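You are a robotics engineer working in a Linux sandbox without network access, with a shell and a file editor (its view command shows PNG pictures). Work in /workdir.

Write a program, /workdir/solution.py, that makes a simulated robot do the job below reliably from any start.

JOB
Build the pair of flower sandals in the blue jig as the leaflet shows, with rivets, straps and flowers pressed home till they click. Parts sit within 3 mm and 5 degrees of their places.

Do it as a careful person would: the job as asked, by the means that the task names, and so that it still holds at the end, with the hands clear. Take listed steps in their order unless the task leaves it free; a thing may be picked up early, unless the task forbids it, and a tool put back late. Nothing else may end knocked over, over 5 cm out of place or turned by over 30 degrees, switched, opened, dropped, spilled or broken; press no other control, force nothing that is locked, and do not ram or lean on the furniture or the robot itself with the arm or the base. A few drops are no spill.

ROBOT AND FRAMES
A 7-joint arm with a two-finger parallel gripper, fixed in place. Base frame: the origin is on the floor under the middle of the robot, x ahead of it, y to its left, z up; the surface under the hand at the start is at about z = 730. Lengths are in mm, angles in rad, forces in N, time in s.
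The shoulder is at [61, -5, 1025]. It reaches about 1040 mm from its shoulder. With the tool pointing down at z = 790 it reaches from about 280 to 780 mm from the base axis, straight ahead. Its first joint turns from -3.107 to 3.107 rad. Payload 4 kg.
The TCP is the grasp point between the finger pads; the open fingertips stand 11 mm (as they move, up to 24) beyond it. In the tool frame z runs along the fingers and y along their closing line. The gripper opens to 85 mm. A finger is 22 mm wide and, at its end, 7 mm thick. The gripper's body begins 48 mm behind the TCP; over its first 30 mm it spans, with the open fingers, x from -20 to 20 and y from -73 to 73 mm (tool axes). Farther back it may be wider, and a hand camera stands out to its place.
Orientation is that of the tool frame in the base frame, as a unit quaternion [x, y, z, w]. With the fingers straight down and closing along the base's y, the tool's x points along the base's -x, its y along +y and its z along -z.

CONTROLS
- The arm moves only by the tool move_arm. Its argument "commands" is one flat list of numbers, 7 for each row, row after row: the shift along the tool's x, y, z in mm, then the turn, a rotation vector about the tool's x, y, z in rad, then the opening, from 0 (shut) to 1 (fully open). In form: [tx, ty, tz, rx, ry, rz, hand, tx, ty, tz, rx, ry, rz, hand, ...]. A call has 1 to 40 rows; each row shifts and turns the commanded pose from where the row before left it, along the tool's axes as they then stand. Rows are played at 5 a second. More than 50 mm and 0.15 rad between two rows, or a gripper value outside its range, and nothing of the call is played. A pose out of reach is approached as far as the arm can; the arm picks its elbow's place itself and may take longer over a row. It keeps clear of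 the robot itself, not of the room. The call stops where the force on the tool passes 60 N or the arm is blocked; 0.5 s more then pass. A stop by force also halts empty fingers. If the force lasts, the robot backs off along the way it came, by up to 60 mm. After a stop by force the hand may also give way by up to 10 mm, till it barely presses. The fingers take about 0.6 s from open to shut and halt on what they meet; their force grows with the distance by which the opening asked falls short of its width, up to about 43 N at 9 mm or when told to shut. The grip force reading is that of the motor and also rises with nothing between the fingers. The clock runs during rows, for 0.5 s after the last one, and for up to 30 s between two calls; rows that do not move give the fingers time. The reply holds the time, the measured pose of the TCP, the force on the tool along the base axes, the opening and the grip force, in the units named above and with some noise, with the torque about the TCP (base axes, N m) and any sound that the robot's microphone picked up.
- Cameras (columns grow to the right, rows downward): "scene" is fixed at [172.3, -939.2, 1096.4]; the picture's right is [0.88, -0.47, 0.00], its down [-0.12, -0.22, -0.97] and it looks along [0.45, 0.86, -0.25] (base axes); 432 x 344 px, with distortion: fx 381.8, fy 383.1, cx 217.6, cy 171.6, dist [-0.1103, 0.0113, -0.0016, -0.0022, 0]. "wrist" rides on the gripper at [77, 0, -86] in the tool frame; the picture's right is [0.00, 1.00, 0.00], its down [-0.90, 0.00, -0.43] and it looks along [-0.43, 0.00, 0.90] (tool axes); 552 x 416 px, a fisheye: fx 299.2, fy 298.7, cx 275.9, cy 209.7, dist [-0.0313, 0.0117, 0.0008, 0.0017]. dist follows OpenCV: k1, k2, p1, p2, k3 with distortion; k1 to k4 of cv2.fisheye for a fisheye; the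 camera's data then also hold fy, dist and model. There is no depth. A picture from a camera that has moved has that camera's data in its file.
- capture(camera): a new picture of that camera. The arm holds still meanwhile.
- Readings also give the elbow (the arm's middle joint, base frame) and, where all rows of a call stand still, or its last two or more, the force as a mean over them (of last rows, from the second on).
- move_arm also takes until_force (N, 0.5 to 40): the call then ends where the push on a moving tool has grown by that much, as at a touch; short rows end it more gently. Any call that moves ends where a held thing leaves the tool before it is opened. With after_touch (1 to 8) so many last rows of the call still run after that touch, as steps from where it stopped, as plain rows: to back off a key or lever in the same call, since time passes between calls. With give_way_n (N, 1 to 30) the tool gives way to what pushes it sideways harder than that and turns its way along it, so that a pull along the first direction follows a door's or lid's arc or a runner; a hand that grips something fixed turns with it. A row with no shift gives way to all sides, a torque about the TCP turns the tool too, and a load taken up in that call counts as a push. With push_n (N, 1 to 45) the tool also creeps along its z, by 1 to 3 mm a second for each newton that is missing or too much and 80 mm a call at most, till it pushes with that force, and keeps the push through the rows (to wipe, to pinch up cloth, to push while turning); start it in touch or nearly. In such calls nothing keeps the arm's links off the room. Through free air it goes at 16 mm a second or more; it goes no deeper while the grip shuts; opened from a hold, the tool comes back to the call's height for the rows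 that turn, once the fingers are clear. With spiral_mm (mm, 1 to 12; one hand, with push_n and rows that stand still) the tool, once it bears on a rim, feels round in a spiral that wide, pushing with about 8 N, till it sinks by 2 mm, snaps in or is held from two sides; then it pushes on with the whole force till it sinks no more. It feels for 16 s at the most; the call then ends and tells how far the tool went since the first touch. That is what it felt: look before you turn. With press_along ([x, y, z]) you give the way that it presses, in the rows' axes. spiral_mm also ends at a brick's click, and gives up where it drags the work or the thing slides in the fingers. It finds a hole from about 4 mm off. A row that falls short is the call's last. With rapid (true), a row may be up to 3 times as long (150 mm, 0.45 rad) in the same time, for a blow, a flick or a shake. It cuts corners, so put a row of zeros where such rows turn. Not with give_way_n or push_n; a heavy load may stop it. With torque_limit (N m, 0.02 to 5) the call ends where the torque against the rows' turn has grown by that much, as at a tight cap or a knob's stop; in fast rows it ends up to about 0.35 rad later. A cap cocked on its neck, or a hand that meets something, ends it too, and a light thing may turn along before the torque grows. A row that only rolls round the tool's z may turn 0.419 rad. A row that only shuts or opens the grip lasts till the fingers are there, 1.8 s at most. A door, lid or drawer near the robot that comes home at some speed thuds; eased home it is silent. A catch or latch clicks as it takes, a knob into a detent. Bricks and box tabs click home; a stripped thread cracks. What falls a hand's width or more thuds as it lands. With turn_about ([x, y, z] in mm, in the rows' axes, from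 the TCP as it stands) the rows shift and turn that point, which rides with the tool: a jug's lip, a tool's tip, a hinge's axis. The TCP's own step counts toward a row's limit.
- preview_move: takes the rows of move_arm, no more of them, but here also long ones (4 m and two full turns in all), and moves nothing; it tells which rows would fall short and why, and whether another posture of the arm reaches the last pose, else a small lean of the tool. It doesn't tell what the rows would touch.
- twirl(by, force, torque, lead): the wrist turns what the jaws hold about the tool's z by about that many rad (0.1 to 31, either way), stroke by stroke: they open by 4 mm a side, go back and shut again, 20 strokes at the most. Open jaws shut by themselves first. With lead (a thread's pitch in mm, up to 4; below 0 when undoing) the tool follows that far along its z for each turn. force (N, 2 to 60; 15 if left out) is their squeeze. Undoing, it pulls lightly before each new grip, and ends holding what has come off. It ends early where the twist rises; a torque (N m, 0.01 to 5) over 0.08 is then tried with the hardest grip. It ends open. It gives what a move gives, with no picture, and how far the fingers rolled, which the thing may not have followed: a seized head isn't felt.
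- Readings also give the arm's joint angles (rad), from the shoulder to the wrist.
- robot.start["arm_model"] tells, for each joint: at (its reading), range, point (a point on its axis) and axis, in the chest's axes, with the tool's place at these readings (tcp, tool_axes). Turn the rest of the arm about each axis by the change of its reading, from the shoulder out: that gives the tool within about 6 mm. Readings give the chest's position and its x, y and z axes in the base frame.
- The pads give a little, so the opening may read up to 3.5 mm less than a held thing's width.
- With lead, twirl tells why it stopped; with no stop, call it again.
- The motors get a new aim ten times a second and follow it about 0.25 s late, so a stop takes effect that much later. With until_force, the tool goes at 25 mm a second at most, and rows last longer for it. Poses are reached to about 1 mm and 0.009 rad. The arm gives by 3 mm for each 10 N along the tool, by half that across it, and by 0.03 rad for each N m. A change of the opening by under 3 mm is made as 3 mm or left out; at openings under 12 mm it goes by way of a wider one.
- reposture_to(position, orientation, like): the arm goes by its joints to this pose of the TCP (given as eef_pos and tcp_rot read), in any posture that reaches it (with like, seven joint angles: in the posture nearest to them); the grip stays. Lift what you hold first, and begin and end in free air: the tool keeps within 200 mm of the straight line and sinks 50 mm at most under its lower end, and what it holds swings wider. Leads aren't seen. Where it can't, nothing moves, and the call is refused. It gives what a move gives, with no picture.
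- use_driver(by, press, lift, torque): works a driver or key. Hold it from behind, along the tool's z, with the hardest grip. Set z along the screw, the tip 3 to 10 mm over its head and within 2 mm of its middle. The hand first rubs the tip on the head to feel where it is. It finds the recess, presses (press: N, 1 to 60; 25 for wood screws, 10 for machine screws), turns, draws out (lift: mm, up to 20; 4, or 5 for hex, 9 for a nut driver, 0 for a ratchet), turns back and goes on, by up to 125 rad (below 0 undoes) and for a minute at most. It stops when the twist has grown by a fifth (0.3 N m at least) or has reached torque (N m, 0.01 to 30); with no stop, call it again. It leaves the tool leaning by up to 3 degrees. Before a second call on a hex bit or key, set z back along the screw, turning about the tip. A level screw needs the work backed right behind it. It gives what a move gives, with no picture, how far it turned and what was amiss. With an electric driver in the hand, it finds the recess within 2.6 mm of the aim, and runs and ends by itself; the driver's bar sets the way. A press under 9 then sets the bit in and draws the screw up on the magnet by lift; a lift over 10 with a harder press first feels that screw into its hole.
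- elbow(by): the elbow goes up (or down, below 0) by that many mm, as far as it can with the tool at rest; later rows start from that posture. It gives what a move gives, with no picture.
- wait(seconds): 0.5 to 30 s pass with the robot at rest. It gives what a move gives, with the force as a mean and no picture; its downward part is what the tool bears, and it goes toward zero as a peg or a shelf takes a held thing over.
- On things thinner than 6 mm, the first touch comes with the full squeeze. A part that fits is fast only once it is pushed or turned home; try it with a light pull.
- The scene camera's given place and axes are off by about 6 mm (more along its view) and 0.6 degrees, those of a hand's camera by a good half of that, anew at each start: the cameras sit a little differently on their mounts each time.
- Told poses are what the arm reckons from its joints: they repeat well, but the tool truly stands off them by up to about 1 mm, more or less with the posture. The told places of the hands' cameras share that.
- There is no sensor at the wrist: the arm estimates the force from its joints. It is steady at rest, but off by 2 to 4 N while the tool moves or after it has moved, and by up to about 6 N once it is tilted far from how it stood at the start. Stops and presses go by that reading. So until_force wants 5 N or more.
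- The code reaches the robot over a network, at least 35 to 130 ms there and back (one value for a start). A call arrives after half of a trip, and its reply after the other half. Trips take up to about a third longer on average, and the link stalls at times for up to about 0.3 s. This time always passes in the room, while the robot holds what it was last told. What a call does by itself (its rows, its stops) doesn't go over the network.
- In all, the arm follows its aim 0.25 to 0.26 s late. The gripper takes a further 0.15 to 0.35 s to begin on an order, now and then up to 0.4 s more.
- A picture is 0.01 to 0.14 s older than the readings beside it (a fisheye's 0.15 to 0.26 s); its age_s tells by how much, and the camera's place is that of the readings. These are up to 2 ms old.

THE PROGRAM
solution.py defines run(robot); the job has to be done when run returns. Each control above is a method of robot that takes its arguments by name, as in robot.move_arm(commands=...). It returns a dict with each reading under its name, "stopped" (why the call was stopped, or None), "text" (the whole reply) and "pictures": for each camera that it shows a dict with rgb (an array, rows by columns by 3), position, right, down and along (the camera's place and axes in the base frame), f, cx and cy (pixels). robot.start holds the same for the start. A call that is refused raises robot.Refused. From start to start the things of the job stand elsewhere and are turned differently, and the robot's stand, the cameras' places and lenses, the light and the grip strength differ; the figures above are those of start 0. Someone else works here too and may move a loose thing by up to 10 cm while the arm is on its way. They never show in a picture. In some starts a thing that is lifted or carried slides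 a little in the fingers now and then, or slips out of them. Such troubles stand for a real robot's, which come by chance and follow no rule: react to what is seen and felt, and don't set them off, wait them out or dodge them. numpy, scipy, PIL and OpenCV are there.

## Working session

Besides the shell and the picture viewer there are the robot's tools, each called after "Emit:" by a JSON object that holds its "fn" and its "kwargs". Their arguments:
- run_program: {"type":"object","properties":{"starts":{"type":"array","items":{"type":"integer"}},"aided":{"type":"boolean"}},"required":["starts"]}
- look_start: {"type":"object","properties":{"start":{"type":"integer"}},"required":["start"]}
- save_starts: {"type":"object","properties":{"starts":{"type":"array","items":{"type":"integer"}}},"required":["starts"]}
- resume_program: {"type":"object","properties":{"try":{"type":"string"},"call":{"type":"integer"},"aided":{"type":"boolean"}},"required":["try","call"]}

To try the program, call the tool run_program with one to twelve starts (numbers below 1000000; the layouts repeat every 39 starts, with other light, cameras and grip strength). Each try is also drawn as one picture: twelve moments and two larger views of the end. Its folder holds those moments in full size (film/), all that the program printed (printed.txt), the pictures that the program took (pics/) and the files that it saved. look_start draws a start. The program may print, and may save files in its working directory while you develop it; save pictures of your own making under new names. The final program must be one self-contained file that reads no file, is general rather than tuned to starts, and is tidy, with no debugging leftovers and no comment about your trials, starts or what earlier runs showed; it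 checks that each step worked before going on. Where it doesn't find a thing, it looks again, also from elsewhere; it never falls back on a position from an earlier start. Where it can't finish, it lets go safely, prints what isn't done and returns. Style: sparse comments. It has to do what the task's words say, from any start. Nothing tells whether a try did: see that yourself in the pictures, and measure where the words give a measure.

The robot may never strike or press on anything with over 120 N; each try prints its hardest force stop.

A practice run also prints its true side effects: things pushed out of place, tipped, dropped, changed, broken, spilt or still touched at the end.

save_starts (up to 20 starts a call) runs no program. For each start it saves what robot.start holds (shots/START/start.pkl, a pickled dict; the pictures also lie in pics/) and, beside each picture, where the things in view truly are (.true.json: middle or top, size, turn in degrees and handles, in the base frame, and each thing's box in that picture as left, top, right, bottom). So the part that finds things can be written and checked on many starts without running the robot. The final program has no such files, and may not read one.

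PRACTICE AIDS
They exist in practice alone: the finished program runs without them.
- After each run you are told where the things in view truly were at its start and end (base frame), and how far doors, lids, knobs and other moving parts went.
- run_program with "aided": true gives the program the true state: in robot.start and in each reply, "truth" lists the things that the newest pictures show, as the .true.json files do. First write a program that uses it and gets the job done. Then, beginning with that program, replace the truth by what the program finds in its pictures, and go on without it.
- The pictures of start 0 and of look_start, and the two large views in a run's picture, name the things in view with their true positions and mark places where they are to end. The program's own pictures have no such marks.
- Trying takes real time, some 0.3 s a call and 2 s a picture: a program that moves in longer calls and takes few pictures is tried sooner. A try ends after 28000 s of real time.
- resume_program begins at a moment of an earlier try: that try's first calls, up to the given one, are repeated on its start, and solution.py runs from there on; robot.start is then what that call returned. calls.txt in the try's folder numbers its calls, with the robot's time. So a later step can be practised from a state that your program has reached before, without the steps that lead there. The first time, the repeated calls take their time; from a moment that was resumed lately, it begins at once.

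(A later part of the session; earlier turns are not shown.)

Emit:
{"fn": "run_program", "kwargs": {"starts": [117,118,119,120,121,122,123,124,125,126,127,128]}}

```text
start 117: the program ran to its end; ended at 1186 s after 856 calls; force stops 0; side effects: none; picture: runs/044_start117/film.png
truly, at the start (base frame, mm): left outsole middle [735.0, 175.0, 755.0], turned -90.0 degrees; left midsole middle [735.0, 275.0, 743.0], turned -90.0 degrees; left footbed middle [762.0, 462.0, 741.0], turned 85.0 degrees; heel cushion middle [520.0, 60.0, 749.0], turned -90.0 degrees; right outsole middle [735.0, -165.0, 755.0], turned -90.0 degrees; right midsole middle [735.0, -265.0, 743.0], turned -90.0 degrees; right footbed middle [749.0, -455.0, 741.0], turned -17.0 degrees; heel cushion middle [520.0, -50.0, 749.0], turned -90.0 degrees; sole rivet middle [579.0, -90.0, 743.0], turned 145.0 degrees; sole rivet middle [575.0, -53.0, 743.0], turned -44.0 degrees; toe strap middle [577.0, 41.0, 748.0], turned -43.0 degrees; flower button middle [473.0, 133.0, 745.0], turned 155.0 degrees; instep strap middle [519.0, 0.0, 747.0], turned -146.0 degrees; heel strap middle [540.0, 344.0, 747.0], turned 154.0 degrees; sole rivet middle [540.0, 121.0, 743.0], turned 92.0 degrees; sole rivet middle [535.0, -124.0, 743.0], turned -11.0 degrees
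truly, at the end (base frame, mm): left outsole middle [721.0, 51.0, 769.0], turned -90.0 degrees; left midsole middle [722.0, 51.0, 765.0], turned -90.0 degrees; left footbed middle [721.0, 51.0, 773.0], turned -91.0 degrees; heel cushion middle [681.0, 52.0, 779.0], turned 179.0 degrees; right outsole middle [721.0, -42.0, 769.0], turned -90.0 degrees; right midsole middle [722.0, -42.0, 765.0], turned -90.0 degrees; right footbed middle [722.0, -42.0, 773.0], turned -90.0 degrees; heel cushion middle [681.0, -42.0, 779.0], turned -150.0 degrees; sole rivet middle [681.0, -42.0, 785.0], turned -69.0 degrees; sole rivet middle [681.0, 52.0, 785.0], turned -78.0 degrees; toe strap middle [749.0, 50.0, 788.0], turned -91.0 degrees; flower button middle [749.0, 50.0, 809.0], turned 29.0 degrees; instep strap middle [715.0, 54.0, 792.0], turned -91.0 degrees; heel strap middle [674.0, 52.0, 789.0], turned -91.0 degrees; toe strap middle [749.0, -41.0, 788.0], turned -91.0 degrees; flower button middle [749.0, -41.0, 809.0], turned 150.0 degrees
fitted 20 t 1186 wall 2047 ['part left fingers', 'part left fingers']

start 118: the program ran to its end; ended at 1032 s after 777 calls; force stops 0; side effects: none; picture: runs/044_start118/film.png
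truly, at the start (base frame, mm): left outsole middle [585.0, 225.0, 755.0], turned -90.0 degrees; left midsole middle [585.0, 325.0, 743.0], turned -90.0 degrees; left footbed middle [585.0, 425.0, 743.0], turned -90.0 degrees; heel cushion middle [370.0, 110.0, 749.0], turned -90.0 degrees; right outsole middle [585.0, -115.0, 755.0], turned -90.0 degrees; right midsole middle [559.0, -205.0, 743.0], turned 93.0 degrees; right footbed middle [378.0, -319.0, 743.0], turned -10.0 degrees; heel cushion middle [370.0, 0.0, 749.0], turned -90.0 degrees; sole rivet middle [460.0, 121.0, 743.0], turned -176.0 degrees; sole rivet middle [389.0, 150.0, 743.0], turned 78.0 degrees; toe strap middle [384.0, 55.0, 748.0], turned 170.0 degrees; flower button middle [338.0, 328.0, 745.0], turned 97.0 degrees; instep strap middle [332.0, 283.0, 747.0], turned -19.0 degrees; heel strap middle [446.0, 454.0, 747.0], turned 14.0 degrees; sole rivet middle [453.0, 208.0, 743.0], turned -158.0 degrees; sole rivet middle [398.0, -40.0, 743.0], turned -33.0 degrees
truly, at the end (base frame, mm): left outsole middle [571.0, 101.0, 769.0], turned -90.0 degrees; left midsole middle [572.0, 101.0, 765.0], turned -89.0 degrees; left footbed middle [572.0, 101.0, 773.0], turned -90.0 degrees; heel cushion middle [531.0, 101.0, 779.0], turned -91.0 degrees; right outsole middle [572.0, 8.0, 769.0], turned -90.0 degrees; right midsole middle [572.0, 8.0, 765.0], turned -89.0 degrees; right footbed middle [572.0, 9.0, 773.0], turned -90.0 degrees; heel cushion middle [531.0, 8.0, 779.0], turned -59.0 degrees; sole rivet middle [531.0, 101.0, 785.0], turned -175.0 degrees; toe strap middle [599.0, 100.0, 788.0], turned -89.0 degrees; flower button middle [600.0, 10.0, 809.0], turned -30.0 degrees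; instep strap middle [565.0, 103.0, 792.0], turned -90.0 degrees; heel strap middle [525.0, 101.0, 789.0], turned -90.0 degrees; sole rivet middle [531.0, 8.0, 785.0], turned -31.0 degrees; toe strap middle [600.0, 10.0, 788.0], turned -90.0 degrees; flower button middle [599.0, 100.0, 809.0], turned 31.0 degrees
fitted 20 t 1032 wall 1974 ['part is not where it was', 'part did not go home']

start 119: the program ran to its end; ended at 916 s after 695 calls; force stops 0; side effects: none; picture: runs/044_start119/film.png
truly, at the start (base frame, mm): left outsole middle [585.0, 175.0, 755.0], turned -90.0 degrees; left midsole middle [585.0, 275.0, 743.0], turned -90.0 degrees; left footbed middle [609.0, 390.0, 743.0], turned 4.0 degrees; heel cushion middle [370.0, 60.0, 749.0], turned -90.0 degrees; right outsole middle [585.0, -165.0, 755.0], turned -90.0 degrees; right midsole middle [538.0, -266.0, 743.0], turned 113.0 degrees; right footbed middle [535.0, -454.0, 741.0], turned -31.0 degrees; heel cushion middle [370.0, -50.0, 749.0], turned -90.0 degrees; sole rivet middle [471.0, 137.0, 743.0], turned 53.0 degrees; sole rivet middle [469.0, -186.0, 743.0], turned 99.0 degrees; toe strap middle [401.0, 127.0, 748.0], turned -5.0 degrees; flower button middle [309.0, -104.0, 741.0], turned -153.0 degrees; instep strap middle [386.0, 272.0, 747.0], turned 20.0 degrees; heel strap middle [412.0, 416.0, 747.0], turned -123.0 degrees; sole rivet middle [443.0, 69.0, 743.0], turned -16.0 degrees; sole rivet middle [430.0, -75.0, 743.0], turned -90.0 degrees
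truly, at the end (base frame, mm): left outsole middle [571.0, 51.0, 769.0], turned -90.0 degrees; left midsole middle [572.0, 51.0, 765.0], turned -90.0 degrees; left footbed middle [572.0, 51.0, 773.0], turned -90.0 degrees; heel cushion middle [531.0, 51.0, 779.0], turned -96.0 degrees; right outsole middle [572.0, -42.0, 769.0], turned -90.0 degrees; right midsole middle [572.0, -42.0, 765.0], turned -90.0 degrees; right footbed middle [572.0, -42.0, 773.0], turned -90.0 degrees; heel cushion middle [531.0, -43.0, 779.0], turned -63.0 degrees; toe strap middle [599.0, 50.0, 788.0], turned -90.0 degrees; flower button middle [599.0, 50.0, 809.0], turned 30.0 degrees; instep strap middle [566.0, -45.0, 792.0], turned -90.0 degrees; heel strap middle [525.0, 51.0, 789.0], turned -90.0 degrees; sole rivet middle [531.0, 51.0, 785.0], turned -75.0 degrees; sole rivet middle [531.0, -42.0, 785.0], turned 64.0 degrees; toe strap middle [600.0, -41.0, 788.0], turned -90.0 degrees; flower button middle [600.0, -41.0, 809.0], turned -150.0 degrees
fitted 20 t 916 wall 1711 []

start 120: the program ran to its end; ended at 983 s after 732 calls; force stops 0; side effects: none; picture: runs/044_start120/film.png
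truly, at the start (base frame, mm): left outsole middle [685.0, 225.0, 755.0], turned -90.0 degrees; left midsole middle [685.0, 325.0, 743.0], turned -90.0 degrees; left footbed middle [466.0, 418.0, 743.0], turned -175.0 degrees; heel cushion middle [470.0, 110.0, 749.0], turned -90.0 degrees; right outsole middle [685.0, -115.0, 755.0], turned -90.0 degrees; right midsole middle [685.0, -215.0, 743.0], turned -90.0 degrees; right footbed middle [599.0, -399.0, 741.0], turned 77.0 degrees; heel cushion middle [470.0, 0.0, 749.0], turned -90.0 degrees; sole rivet middle [549.0, 84.0, 743.0], turned -130.0 degrees; sole rivet middle [501.0, 191.0, 743.0], turned -89.0 degrees; toe strap middle [545.0, 172.0, 748.0], turned -62.0 degrees; flower button middle [547.0, 308.0, 745.0], turned -155.0 degrees; instep strap middle [420.0, 301.0, 747.0], turned -35.0 degrees; heel strap middle [677.0, 431.0, 747.0], turned -169.0 degrees; sole rivet middle [594.0, 264.0, 743.0], turned -152.0 degrees; sole rivet middle [592.0, -121.0, 743.0], turned 132.0 degrees
truly, at the end (base frame, mm): left outsole middle [672.0, 101.0, 769.0], turned -90.0 degrees; left midsole middle [671.0, 102.0, 765.0], turned -90.0 degrees; left footbed middle [672.0, 101.0, 773.0], turned -90.0 degrees; heel cushion middle [631.0, 101.0, 779.0], turned -28.0 degrees; right outsole middle [672.0, 8.0, 769.0], turned -89.0 degrees; right midsole middle [672.0, 8.0, 765.0], turned -89.0 degrees; right footbed middle [672.0, 7.0, 773.0], turned -90.0 degrees; heel cushion middle [631.0, 7.0, 779.0], turned -117.0 degrees; sole rivet middle [631.0, 101.0, 785.0], turned 171.0 degrees; toe strap middle [700.0, 100.0, 788.0], turned -90.0 degrees; flower button middle [700.0, 100.0, 809.0], turned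 91.0 degrees; instep strap middle [666.0, 103.0, 792.0], turned -90.0 degrees; heel strap middle [625.0, 101.0, 789.0], turned -90.0 degrees; sole rivet middle [631.0, 7.0, 785.0], turned -78.0 degrees; toe strap middle [700.0, 9.0, 788.0], turned -90.0 degrees; flower button middle [700.0, 9.0, 809.0], turned 91.0 degrees
fitted 20 t 983 wall 1862 ['part is not where it was']

start 121: the program ran to its end; ended at 1175 s after 860 calls; force stops 0; side effects: none; picture: runs/044_start121/film.png
truly, at the start (base frame, mm): left outsole middle [685.0, 325.0, 755.0], turned -90.0 degrees; left midsole middle [706.0, 409.0, 743.0], turned -89.0 degrees; left footbed middle [650.0, 604.0, 742.0], turned -150.0 degrees; heel cushion middle [470.0, 210.0, 749.0], turned -90.0 degrees; right outsole middle [685.0, -15.0, 755.0], turned -90.0 degrees; right midsole middle [685.0, -115.0, 743.0], turned -90.0 degrees; right footbed middle [591.0, -295.0, 742.0], turned 14.0 degrees; heel cushion middle [470.0, 100.0, 749.0], turned -90.0 degrees; sole rivet middle [516.0, 183.0, 743.0], turned 56.0 degrees; sole rivet middle [517.0, 299.0, 743.0], turned 106.0 degrees; toe strap middle [575.0, 354.0, 748.0], turned 35.0 degrees; flower button middle [434.0, 258.0, 745.0], turned -177.0 degrees; instep strap middle [439.0, 359.0, 747.0], turned 161.0 degrees; heel strap middle [557.0, 503.0, 747.0], turned 104.0 degrees; sole rivet middle [487.0, 28.0, 743.0], turned 3.0 degrees; sole rivet middle [484.0, -35.0, 743.0], turned -105.0 degrees
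truly, at the end (base frame, mm): left outsole middle [671.0, 201.0, 769.0], turned -90.0 degrees; left midsole middle [671.0, 202.0, 765.0], turned -90.0 degrees; left footbed middle [672.0, 201.0, 773.0], turned -90.0 degrees; heel cushion middle [631.0, 202.0, 779.0], turned -90.0 degrees; right outsole middle [671.0, 108.0, 769.0], turned -90.0 degrees; right midsole middle [672.0, 108.0, 765.0], turned -90.0 degrees; right footbed middle [672.0, 108.0, 773.0], turned -90.0 degrees; heel cushion middle [631.0, 108.0, 779.0], turned -118.0 degrees; sole rivet middle [631.0, 202.0, 785.0], turned 24.0 degrees; toe strap middle [699.0, 200.0, 788.0], turned -90.0 degrees; flower button middle [699.0, 200.0, 809.0], turned 31.0 degrees; instep strap middle [665.0, 204.0, 792.0], turned 90.0 degrees; heel strap middle [624.0, 202.0, 789.0], turned -90.0 degrees; sole rivet middle [631.0, 108.0, 785.0], turned -28.0 degrees; toe strap middle [699.0, 109.0, 788.0], turned -90.0 degrees; flower button middle [699.0, 109.0, 809.0], turned 90.0 degrees
fitted 20 t 1175 wall 1997 []

start 122: the program ran to its end; ended at 838 s after 665 calls; force stops 0; side effects: none; picture: runs/044_start122/film.png
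truly, at the start (base frame, mm): left outsole middle [635.0, 275.0, 755.0], turned -90.0 degrees; left midsole middle [635.0, 375.0, 743.0], turned -90.0 degrees; left footbed middle [622.0, 497.0, 743.0], turned -162.0 degrees; heel cushion middle [420.0, 160.0, 749.0], turned -90.0 degrees; right outsole middle [635.0, -65.0, 755.0], turned -90.0 degrees; right midsole middle [635.0, -165.0, 743.0], turned -90.0 degrees; right footbed middle [565.0, -357.0, 741.0], turned -172.0 degrees; heel cushion middle [420.0, 50.0, 749.0], turned -90.0 degrees; sole rivet middle [462.0, 267.0, 743.0], turned 98.0 degrees; sole rivet middle [458.0, 193.0, 743.0], turned -87.0 degrees; toe strap middle [505.0, 275.0, 758.0], turned -90.0 degrees; flower button middle [396.0, 325.0, 745.0], turned -83.0 degrees; instep strap middle [486.0, 372.0, 747.0], turned -52.0 degrees; heel strap middle [404.0, 471.0, 747.0], turned 174.0 degrees; sole rivet middle [510.0, 58.0, 743.0], turned 75.0 degrees; sole rivet middle [438.0, 114.0, 743.0], turned 28.0 degrees
truly, at the end (base frame, mm): left outsole middle [621.0, 152.0, 769.0], turned -90.0 degrees; left midsole middle [622.0, 152.0, 765.0], turned -90.0 degrees; left footbed middle [622.0, 151.0, 773.0], turned -90.0 degrees; heel cushion middle [581.0, 152.0, 779.0], turned 117.0 degrees; right outsole middle [622.0, 58.0, 769.0], turned -89.0 degrees; right midsole middle [622.0, 57.0, 765.0], turned -89.0 degrees; right footbed middle [622.0, 57.0, 773.0], turned -89.0 degrees; heel cushion middle [581.0, 57.0, 779.0], turned -111.0 degrees; toe strap middle [649.0, 150.0, 788.0], turned -90.0 degrees; flower button middle [649.0, 150.0, 809.0], turned -90.0 degrees; instep strap middle [615.0, 55.0, 792.0], turned -89.0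 degrees; heel strap middle [575.0, 152.0, 789.0], turned -90.0 degrees; sole rivet middle [581.0, 152.0, 785.0], turned 73.0 degrees; sole rivet middle [581.0, 57.0, 785.0], turned 29.0 degrees; toe strap middle [649.0, 59.0, 788.0], turned -89.0 degrees; flower button middle [649.0, 59.0, 809.0], turned 30.0 degrees
fitted 20 t 838 wall 1650 ['fingers did not close on part']

start 123: the program ran to its end; ended at 973 s after 803 calls; force stops 0; side effects: none; picture: runs/044_start123/film.png
truly, at the start (base frame, mm): left outsole middle [635.0, 225.0, 755.0], turned -90.0 degrees; left midsole middle [635.0, 325.0, 743.0], turned -90.0 degrees; left footbed middle [597.0, 490.0, 743.0], turned -14.0 degrees; heel cushion middle [420.0, 110.0, 749.0], turned -90.0 degrees; right outsole middle [635.0, -115.0, 755.0], turned -90.0 degrees; right midsole middle [635.0, -215.0, 743.0], turned -90.0 degrees; right footbed middle [623.0, -387.0, 743.0], turned 60.0 degrees; heel cushion middle [420.0, 0.0, 749.0], turned -90.0 degrees; sole rivet middle [471.0, -10.0, 743.0], turned -120.0 degrees; sole rivet middle [427.0, 70.0, 743.0], turned -115.0 degrees; toe strap middle [505.0, 225.0, 758.0], turned -90.0 degrees; flower button middle [466.0, 283.0, 745.0], turned 155.0 degrees; instep strap middle [408.0, 316.0, 747.0], turned 68.0 degrees; heel strap middle [489.0, 409.0, 759.0], turned 158.0 degrees; sole rivet middle [489.0, 149.0, 743.0], turned -69.0 degrees; sole rivet middle [473.0, -152.0, 743.0], turned 3.0 degrees
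truly, at the end (base frame, mm): left outsole middle [622.0, 102.0, 769.0], turned -90.0 degrees; left midsole middle [622.0, 102.0, 765.0], turned -90.0 degrees; left footbed middle [622.0, 101.0, 773.0], turned -90.0 degrees; heel cushion middle [581.0, 102.0, 779.0], turned -116.0 degrees; right outsole middle [622.0, 9.0, 769.0], turned -91.0 degrees; right midsole middle [622.0, 9.0, 765.0], turned -91.0 degrees; right footbed middle [622.0, 9.0, 773.0], turned -91.0 degrees; heel cushion middle [582.0, 9.0, 779.0], turned -2.0 degrees; sole rivet middle [581.0, 9.0, 785.0], turned 179.0 degrees; toe strap middle [650.0, 100.0, 788.0], turned -91.0 degrees; flower button middle [650.0, 100.0, 809.0], turned 90.0 degrees; instep strap middle [616.0, 104.0, 792.0], turned -90.0 degrees; heel strap middle [575.0, 102.0, 789.0], turned -90.0 degrees; sole rivet middle [581.0, 102.0, 785.0], turned -69.0 degrees; toe strap middle [650.0, 10.0, 788.0], turned -91.0 degrees; flower button middle [650.0, 10.0, 809.0], turned -30.0 degrees
fitted 20 t 972 wall 1942 ['part did not go home']

start 124: the program ran to its end; ended at 977 s after 759 calls; force stops 0; side effects: none; picture: runs/044_start124/film.png
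truly, at the start (base frame, mm): left outsole middle [685.0, 375.0, 755.0], turned -90.0 degrees; left midsole middle [685.0, 475.0, 743.0], turned -90.0 degrees; left footbed middle [647.0, 676.0, 740.0], turned -156.0 degrees; heel cushion middle [470.0, 260.0, 749.0], turned -90.0 degrees; right outsole middle [685.0, 35.0, 755.0], turned -90.0 degrees; right midsole middle [685.0, -65.0, 743.0], turned -90.0 degrees; right footbed middle [634.0, -251.0, 742.0], turned 173.0 degrees; heel cushion middle [470.0, 150.0, 749.0], turned -90.0 degrees; sole rivet middle [488.0, 21.0, 743.0], turned 154.0 degrees; sole rivet middle [546.0, 91.0, 743.0], turned 129.0 degrees; toe strap middle [499.0, 301.0, 748.0], turned -9.0 degrees; flower button middle [423.0, 188.0, 745.0], turned 72.0 degrees; instep strap middle [441.0, 444.0, 747.0], turned -68.0 degrees; heel strap middle [498.0, 506.0, 747.0], turned 174.0 degrees; sole rivet middle [508.0, 163.0, 743.0], turned -64.0 degrees; sole rivet middle [550.0, 198.0, 743.0], turned -81.0 degrees
truly, at the end (base frame, mm): left outsole middle [671.0, 252.0, 769.0], turned -90.0 degrees; left midsole middle [671.0, 252.0, 765.0], turned -90.0 degrees; left footbed middle [672.0, 252.0, 773.0], turned -90.0 degrees; heel cushion middle [631.0, 253.0, 779.0], turned -15.0 degrees; right outsole middle [671.0, 158.0, 769.0], turned -90.0 degrees; right midsole middle [671.0, 158.0, 765.0], turned -90.0 degrees; right footbed middle [672.0, 159.0, 773.0], turned -90.0 degrees; heel cushion middle [631.0, 158.0, 779.0], turned -92.0 degrees; sole rivet middle [631.0, 158.0, 785.0], turned 129.0 degrees; toe strap middle [699.0, 251.0, 788.0], turned -90.0 degrees; flower button middle [699.0, 251.0, 809.0], turned -91.0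 degrees; instep strap middle [665.0, 255.0, 792.0], turned -90.0 degrees; heel strap middle [624.0, 253.0, 789.0], turned -90.0 degrees; sole rivet middle [631.0, 253.0, 785.0], turned -114.0 degrees; toe strap middle [699.0, 160.0, 788.0], turned -90.0 degrees; flower button middle [699.0, 160.0, 809.0], turned -150.0 degrees
fitted 20 t 977 wall 1861 ['fingers met something']

start 125: the program ran to its end; ended at 1025 s after 772 calls; force stops 0; side effects: none; picture: runs/044_start125/film.png
truly, at the start (base frame, mm): left outsole middle [735.0, 175.0, 755.0], turned -90.0 degrees; left midsole middle [735.0, 275.0, 743.0], turned -90.0 degrees; left footbed middle [503.0, 359.0, 743.0], turned -1.0 degrees; heel cushion middle [520.0, 60.0, 749.0], turned -90.0 degrees; right outsole middle [735.0, -165.0, 755.0], turned -90.0 degrees; right midsole middle [735.0, -265.0, 743.0], turned -90.0 degrees; right footbed middle [732.0, -412.0, 743.0], turned -128.0 degrees; heel cushion middle [520.0, -50.0, 749.0], turned -90.0 degrees; sole rivet middle [562.0, 142.0, 743.0], turned -85.0 degrees; sole rivet middle [560.0, -183.0, 743.0], turned 1.0 degrees; toe strap middle [620.0, 171.0, 748.0], turned -44.0 degrees; flower button middle [478.0, 154.0, 745.0], turned -37.0 degrees; instep strap middle [610.0, 230.0, 747.0], turned 73.0 degrees; heel strap middle [745.0, 456.0, 741.0], turned 134.0 degrees; sole rivet middle [588.0, -113.0, 743.0], turned -25.0 degrees; sole rivet middle [580.0, -75.0, 743.0], turned -90.0 degrees
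truly, at the end (base frame, mm): left outsole middle [722.0, 52.0, 769.0], turned -91.0 degrees; left midsole middle [722.0, 53.0, 765.0], turned -91.0 degrees; left footbed middle [722.0, 52.0, 773.0], turned -91.0 degrees; heel cushion middle [681.0, 53.0, 779.0], turned -64.0 degrees; right outsole middle [721.0, -42.0, 769.0], turned -89.0 degrees; right midsole middle [720.0, -42.0, 765.0], turned -89.0 degrees; right footbed middle [720.0, -42.0, 773.0], turned -89.0 degrees; heel cushion middle [680.0, -43.0, 779.0], turned -60.0 degrees; sole rivet middle [681.0, 53.0, 785.0], turned -115.0 degrees; toe strap middle [750.0, 51.0, 788.0], turned -91.0 degrees; flower button middle [750.0, 51.0, 809.0], turned -31.0 degrees; instep strap middle [716.0, 55.0, 792.0], turned 89.0 degrees; heel strap middle [675.0, 53.0, 789.0], turned -90.0 degrees; sole rivet middle [680.0, -43.0, 785.0], turned 67.0 degrees; toe strap middle [748.0, -40.0, 788.0], turned -88.0 degrees; flower button middle [748.0, -40.0, 809.0], turned 92.0 degrees
fitted 20 t 1025 wall 1877 ['part is not where it was', 'part left fingers', 'part left fingers']

start 126: the program ran to its end; ended at 939 s after 722 calls; force stops 0; side effects: none; picture: runs/044_start126/film.png
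truly, at the start (base frame, mm): left outsole middle [685.0, 175.0, 755.0], turned -90.0 degrees; left midsole middle [685.0, 275.0, 743.0], turned -90.0 degrees; left footbed middle [626.0, 448.0, 743.0], turned -65.0 degrees; heel cushion middle [470.0, 60.0, 749.0], turned -90.0 degrees; right outsole middle [685.0, -165.0, 755.0], turned -90.0 degrees; right midsole middle [685.0, -265.0, 743.0], turned -90.0 degrees; right footbed middle [667.0, -454.0, 741.0], turned 60.0 degrees; heel cushion middle [470.0, -50.0, 749.0], turned -90.0 degrees; sole rivet middle [576.0, 144.0, 743.0], turned -113.0 degrees; sole rivet middle [496.0, -153.0, 743.0], turned 29.0 degrees; toe strap middle [535.0, 162.0, 748.0], turned 54.0 degrees; flower button middle [451.0, 283.0, 745.0], turned 107.0 degrees; instep strap middle [440.0, 141.0, 747.0], turned 48.0 degrees; heel strap middle [588.0, 339.0, 747.0], turned 109.0 degrees; sole rivet middle [479.0, 112.0, 743.0], turned -161.0 degrees; sole rivet middle [572.0, -191.0, 743.0], turned -25.0 degrees
truly, at the end (base frame, mm): left outsole middle [672.0, 52.0, 769.0], turned -91.0 degrees; left midsole middle [672.0, 52.0, 765.0], turned -91.0 degrees; left footbed middle [672.0, 52.0, 773.0], turned -91.0 degrees; heel cushion middle [631.0, 53.0, 779.0], turned -116.0 degrees; right outsole middle [671.0, -42.0, 769.0], turned -90.0 degrees; right midsole middle [672.0, -41.0, 765.0], turned -90.0 degrees; right footbed middle [672.0, -41.0, 773.0], turned -90.0 degrees; heel cushion middle [631.0, -41.0, 779.0], turned -157.0 degrees; sole rivet middle [631.0, 53.0, 785.0], turned -110.0 degrees; toe strap middle [700.0, 50.0, 788.0], turned -91.0 degrees; flower button middle [700.0, 50.0, 809.0], turned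 89.0 degrees; instep strap middle [666.0, -43.0, 792.0], turned -90.0 degrees; heel strap middle [625.0, 53.0, 789.0], turned -91.0 degrees; sole rivet middle [631.0, -42.0, 785.0], turned -89.0 degrees; toe strap middle [700.0, -40.0, 788.0], turned -90.0 degrees; flower button middle [700.0, -40.0, 809.0], turned -90.0 degrees
fitted 20 t 939 wall 1856 []

start 127: the program ran to its end; ended at 963 s after 775 calls; force stops 0; side effects: none; picture: runs/044_start127/film.png
truly, at the start (base frame, mm): left outsole middle [635.0, 325.0, 755.0], turned -90.0 degrees; left midsole middle [635.0, 425.0, 743.0], turned -90.0 degrees; left footbed middle [447.0, 614.0, 740.0], turned -104.0 degrees; heel cushion middle [420.0, 210.0, 749.0], turned -90.0 degrees; right outsole middle [635.0, -15.0, 755.0], turned -90.0 degrees; right midsole middle [635.0, -115.0, 743.0], turned -90.0 degrees; right footbed middle [498.0, -296.0, 742.0], turned 158.0 degrees; heel cushion middle [420.0, 100.0, 749.0], turned -90.0 degrees; sole rivet middle [491.0, 345.0, 743.0], turned -46.0 degrees; sole rivet middle [434.0, -42.0, 743.0], turned 170.0 degrees; toe strap middle [488.0, 286.0, 748.0], turned -149.0 degrees; flower button middle [390.0, 263.0, 745.0], turned -72.0 degrees; instep strap middle [426.0, 422.0, 747.0], turned -118.0 degrees; heel strap middle [464.0, 496.0, 747.0], turned -159.0 degrees; sole rivet middle [475.0, 104.0, 743.0], turned -86.0 degrees; sole rivet middle [439.0, 52.0, 743.0], turned -65.0 degrees
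truly, at the end (base frame, mm): left outsole middle [622.0, 202.0, 769.0], turned -91.0 degrees; left midsole middle [622.0, 202.0, 765.0], turned -91.0 degrees; left footbed middle [622.0, 203.0, 773.0], turned -91.0 degrees; heel cushion middle [581.0, 203.0, 779.0], turned 158.0 degrees; right outsole middle [622.0, 108.0, 769.0], turned -90.0 degrees; right midsole middle [622.0, 109.0, 765.0], turned -90.0 degrees; right footbed middle [622.0, 109.0, 773.0], turned -90.0 degrees; heel cushion middle [581.0, 108.0, 779.0], turned -20.0 degrees; toe strap middle [650.0, 201.0, 788.0], turned -91.0 degrees; flower button middle [650.0, 201.0, 809.0], turned 149.0 degrees; instep strap middle [616.0, 205.0, 792.0], turned -90.0 degrees; heel strap middle [575.0, 204.0, 789.0], turned -90.0 degrees; sole rivet middle [581.0, 203.0, 785.0], turned -116.0 degrees; sole rivet middle [581.0, 108.0, 785.0], turned -94.0 degrees; toe strap middle [650.0, 110.0, 788.0], turned -90.0 degrees; flower button middle [650.0, 110.0, 809.0], turned 90.0 degrees
fitted 20 t 963 wall 1781 ['part left fingers', 'part left fingers']

start 128: the program ran to its end; ended at 927 s after 725 calls; force stops 0; side effects: none; picture: runs/044_start128/film.png
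truly, at the start (base frame, mm): left outsole middle [685.0, 375.0, 755.0], turned -90.0 degrees; left midsole middle [685.0, 475.0, 743.0], turned -90.0 degrees; left footbed middle [640.0, 563.0, 743.0], turned 104.0 degrees; heel cushion middle [470.0, 260.0, 749.0], turned -90.0 degrees; right outsole middle [685.0, 35.0, 755.0], turned -90.0 degrees; right midsole middle [685.0, -65.0, 743.0], turned -90.0 degrees; right footbed middle [650.0, -163.0, 743.0], turned -105.0 degrees; heel cushion middle [470.0, 150.0, 749.0], turned -90.0 degrees; sole rivet middle [506.0, 216.0, 743.0], turned -31.0 degrees; sole rivet middle [577.0, 22.0, 743.0], turned -76.0 degrees; toe strap middle [556.0, 388.0, 748.0], turned -104.0 degrees; flower button middle [466.0, 416.0, 745.0], turned -73.0 degrees; instep strap middle [441.0, 322.0, 747.0], turned -122.0 degrees; heel strap middle [463.0, 501.0, 747.0], turned 94.0 degrees; sole rivet middle [489.0, 95.0, 743.0], turned 61.0 degrees; sole rivet middle [513.0, 330.0, 743.0], turned 140.0 degrees
truly, at the end (base frame, mm): left outsole middle [671.0, 251.0, 769.0], turned -90.0 degrees; left midsole middle [671.0, 251.0, 765.0], turned -90.0 degrees; left footbed middle [672.0, 251.0, 773.0], turned -90.0 degrees; heel cushion middle [631.0, 251.0, 779.0], turned 120.0 degrees; right outsole middle [671.0, 158.0, 769.0], turned -91.0 degrees; right midsole middle [671.0, 159.0, 765.0], turned -91.0 degrees; right footbed middle [671.0, 159.0, 773.0], turned -91.0 degrees; heel cushion middle [631.0, 159.0, 779.0], turned -153.0 degrees; sole rivet middle [631.0, 251.0, 785.0], turned -92.0 degrees; sole rivet middle [631.0, 159.0, 785.0], turned -50.0 degrees; toe strap middle [699.0, 250.0, 788.0], turned -90.0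 degrees; flower button middle [699.0, 250.0, 809.0], turned -29.0 degrees; instep strap middle [665.0, 253.0, 792.0], turned 91.0 degrees; heel strap middle [625.0, 251.0, 789.0], turned -90.0 degrees; toe strap middle [699.0, 159.0, 788.0], turned 89.0 degrees; flower button middle [699.0, 159.0, 809.0], turned -151.0 degrees
fitted 20 t 927 wall 1787 []
```

```bash
cd /workdir; grep "leant\|pop\|thud\|TIGHTEN\|WAY OUT\|DETOUR\|REFUSED\|reposture\|blocked\|REFIND" runs/044_*/log.txt | sed 's/runs.044_//; s/.log.txt//; s/  */ /g' | cut -c1-170; echo; grep "TROUBLE\|PUT BACK\|DRAG" runs/044_*/log.txt | sed 's/runs.044_//; s/.log.txt//; s/  */ /g' | cut -c1-140; cat runs/044_*/log.txt | grep -o "! [a-z_]* \[.*" | sed 's/[0-9.]\+/N/g' | sort | uniq -c | sort -rn | cut -c1-200
```

```text
start117: 930 c664 ! reposture_to []
start118: 635 c474 DETOUR from [ 0.4 0.9 -0.7 1.5 0.7 1.1 0.2] pred [-0.22 1.15 -0.31 2.03 1.66 -0.87 -0.01] low 33
start118: 650 c484 DETOUR from [-0.2 1.2 -0.4 2. 1.6 -0.8 -0. ] pred [ 0.17 1. 0.04 1.04 -0.09 1.45 -0.12] low 61
start119: 662 c515 DETOUR from [-0.8 1. -0.7 2.2 -0.7 0.3 -0.7] pred [-0.41 1.33 -1.16 1.59 0.56 0.92 1.41] low 144
start119: 824 c621 DETOUR from [-1.4 1.1 -0.6 2.1 1.7 -0.6 -0.1] pred [-0.23 0.76 0.04 1.6 -0.04 0.78 -2.1 ] low 153
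start120: 854 c632 DETOUR from [ 0.6 1. 0.3 2.2 -1.5 -0.8 -0. ] pred [-0.35 0.77 -0.06 1.58 0.05 0.79 2.36] low 163
start121: 933 c687 DETOUR from [-0. 0.9 -0.5 1.1 0.4 1.2 -0.4] pred [-0.08 1.5 -1.17 0.74 0.39 1.43 1.74] low 137
start123: 824 c683 DETOUR from [-0.8 1. -0.7 1.6 0. 1. -1.1] pred [-1.09 1.58 -1.36 1.07 0.59 1.47 1.74] low 180
start123: 833 c684 DETOUR from [-1.1 1.6 -1.4 1.1 0.6 1.5 1.7] pred [-1.09 1.58 -1.35 1.07 0.59 1.47 1.74] low 179
start123: 838 c687 ! reposture_to []
start127: 614 c496 DETOUR from [ 0.3 0.8 0.3 1.8 -0.3 1.1 0.2] pred [ 0.48 1.54 1.15 0.94 -0.25 1.51 -1.9 ] low 95

start117: 281 c195 DRAG ('footbed', -1) [ 747.7 -459.8 771.6] yaw -50 pitch 25 [-55. 95.3 0. ] open 0
start117: 309 c211 DRAG ('footbed', -1) [ 719.9 -403.2 774. ] yaw -60 pitch 15 [ 0. 140. 0.] open 0
start117:1046 c748 TROUBLE the part left the fingers [622. 113. 785.]
start117:1122 c804 TROUBLE the part left the fingers [732. -96. 828.]
start118: 554 c414 TROUBLE the part is not where it was [ 576. -176. 748.]
start118: 931 c691 TROUBLE the part did not go home [599. 99. 810.]
start120: 318 c225 TROUBLE the part is not where it was [549. 84. 742.]
start121: 231 c168 DRAG ('footbed', 1) [646. 606.1 772.8] yaw -160 pitch -30 [ -0. -140. 0.] open 0
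start121: 304 c217 DRAG ('footbed', 1) [660.7 666. 765.7] yaw 15 pitch 44 [-140. 0. 0.] open 30
start121: 331 c233 DRAG ('footbed', 1) [672.5 650.6 764. ] yaw 40 pitch 35 [-140. 0. 0.] open 0
start122: 235 c174 TROUBLE the fingers did not close on the part [ 565. -357. 741.]
start123: 247 c201 TROUBLE the part did not go home [622. 9. 771.]
start124: 204 c149 DRAG ('footbed', 1) [651.3 658.9 772. ] yaw 60 pitch 35 [ -36.2 -135.2 0. ] open 0
start124: 230 c163 DRAG ('footbed', 1) [623. 578.4 773.7] yaw 10 pitch 25 [ -36.2 -135.2 0. ] open 0
start124: 368 c274 TROUBLE the fingers met something [550. 199. 743.]
start125: 98 c51 TROUBLE the part is not where it was [735. 176. 756.]
start125: 242 c170 TROUBLE the part left the fingers [572. 298. 784.]
start125: 269 c192 TROUBLE the part left the fingers [535. 337. 758.]
start127: 192 c145 DRAG ('footbed', 1) [441.8 615.5 767.8] yaw 10 pitch 6 [-52. -30. 0.] open 0
start127: 267 c198 TROUBLE the part left the fingers [ 557. -160. 777.]
start127: 646 c515 TROUBLE the part left the fingers [626. -8. 792.]
    144 ! move_arm ['heard: snap']
      6 ! move_arm ['stopped in row N: the held thing left the tool; the commanded pose is now the measured one']
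      2 ! reposture_to []
```

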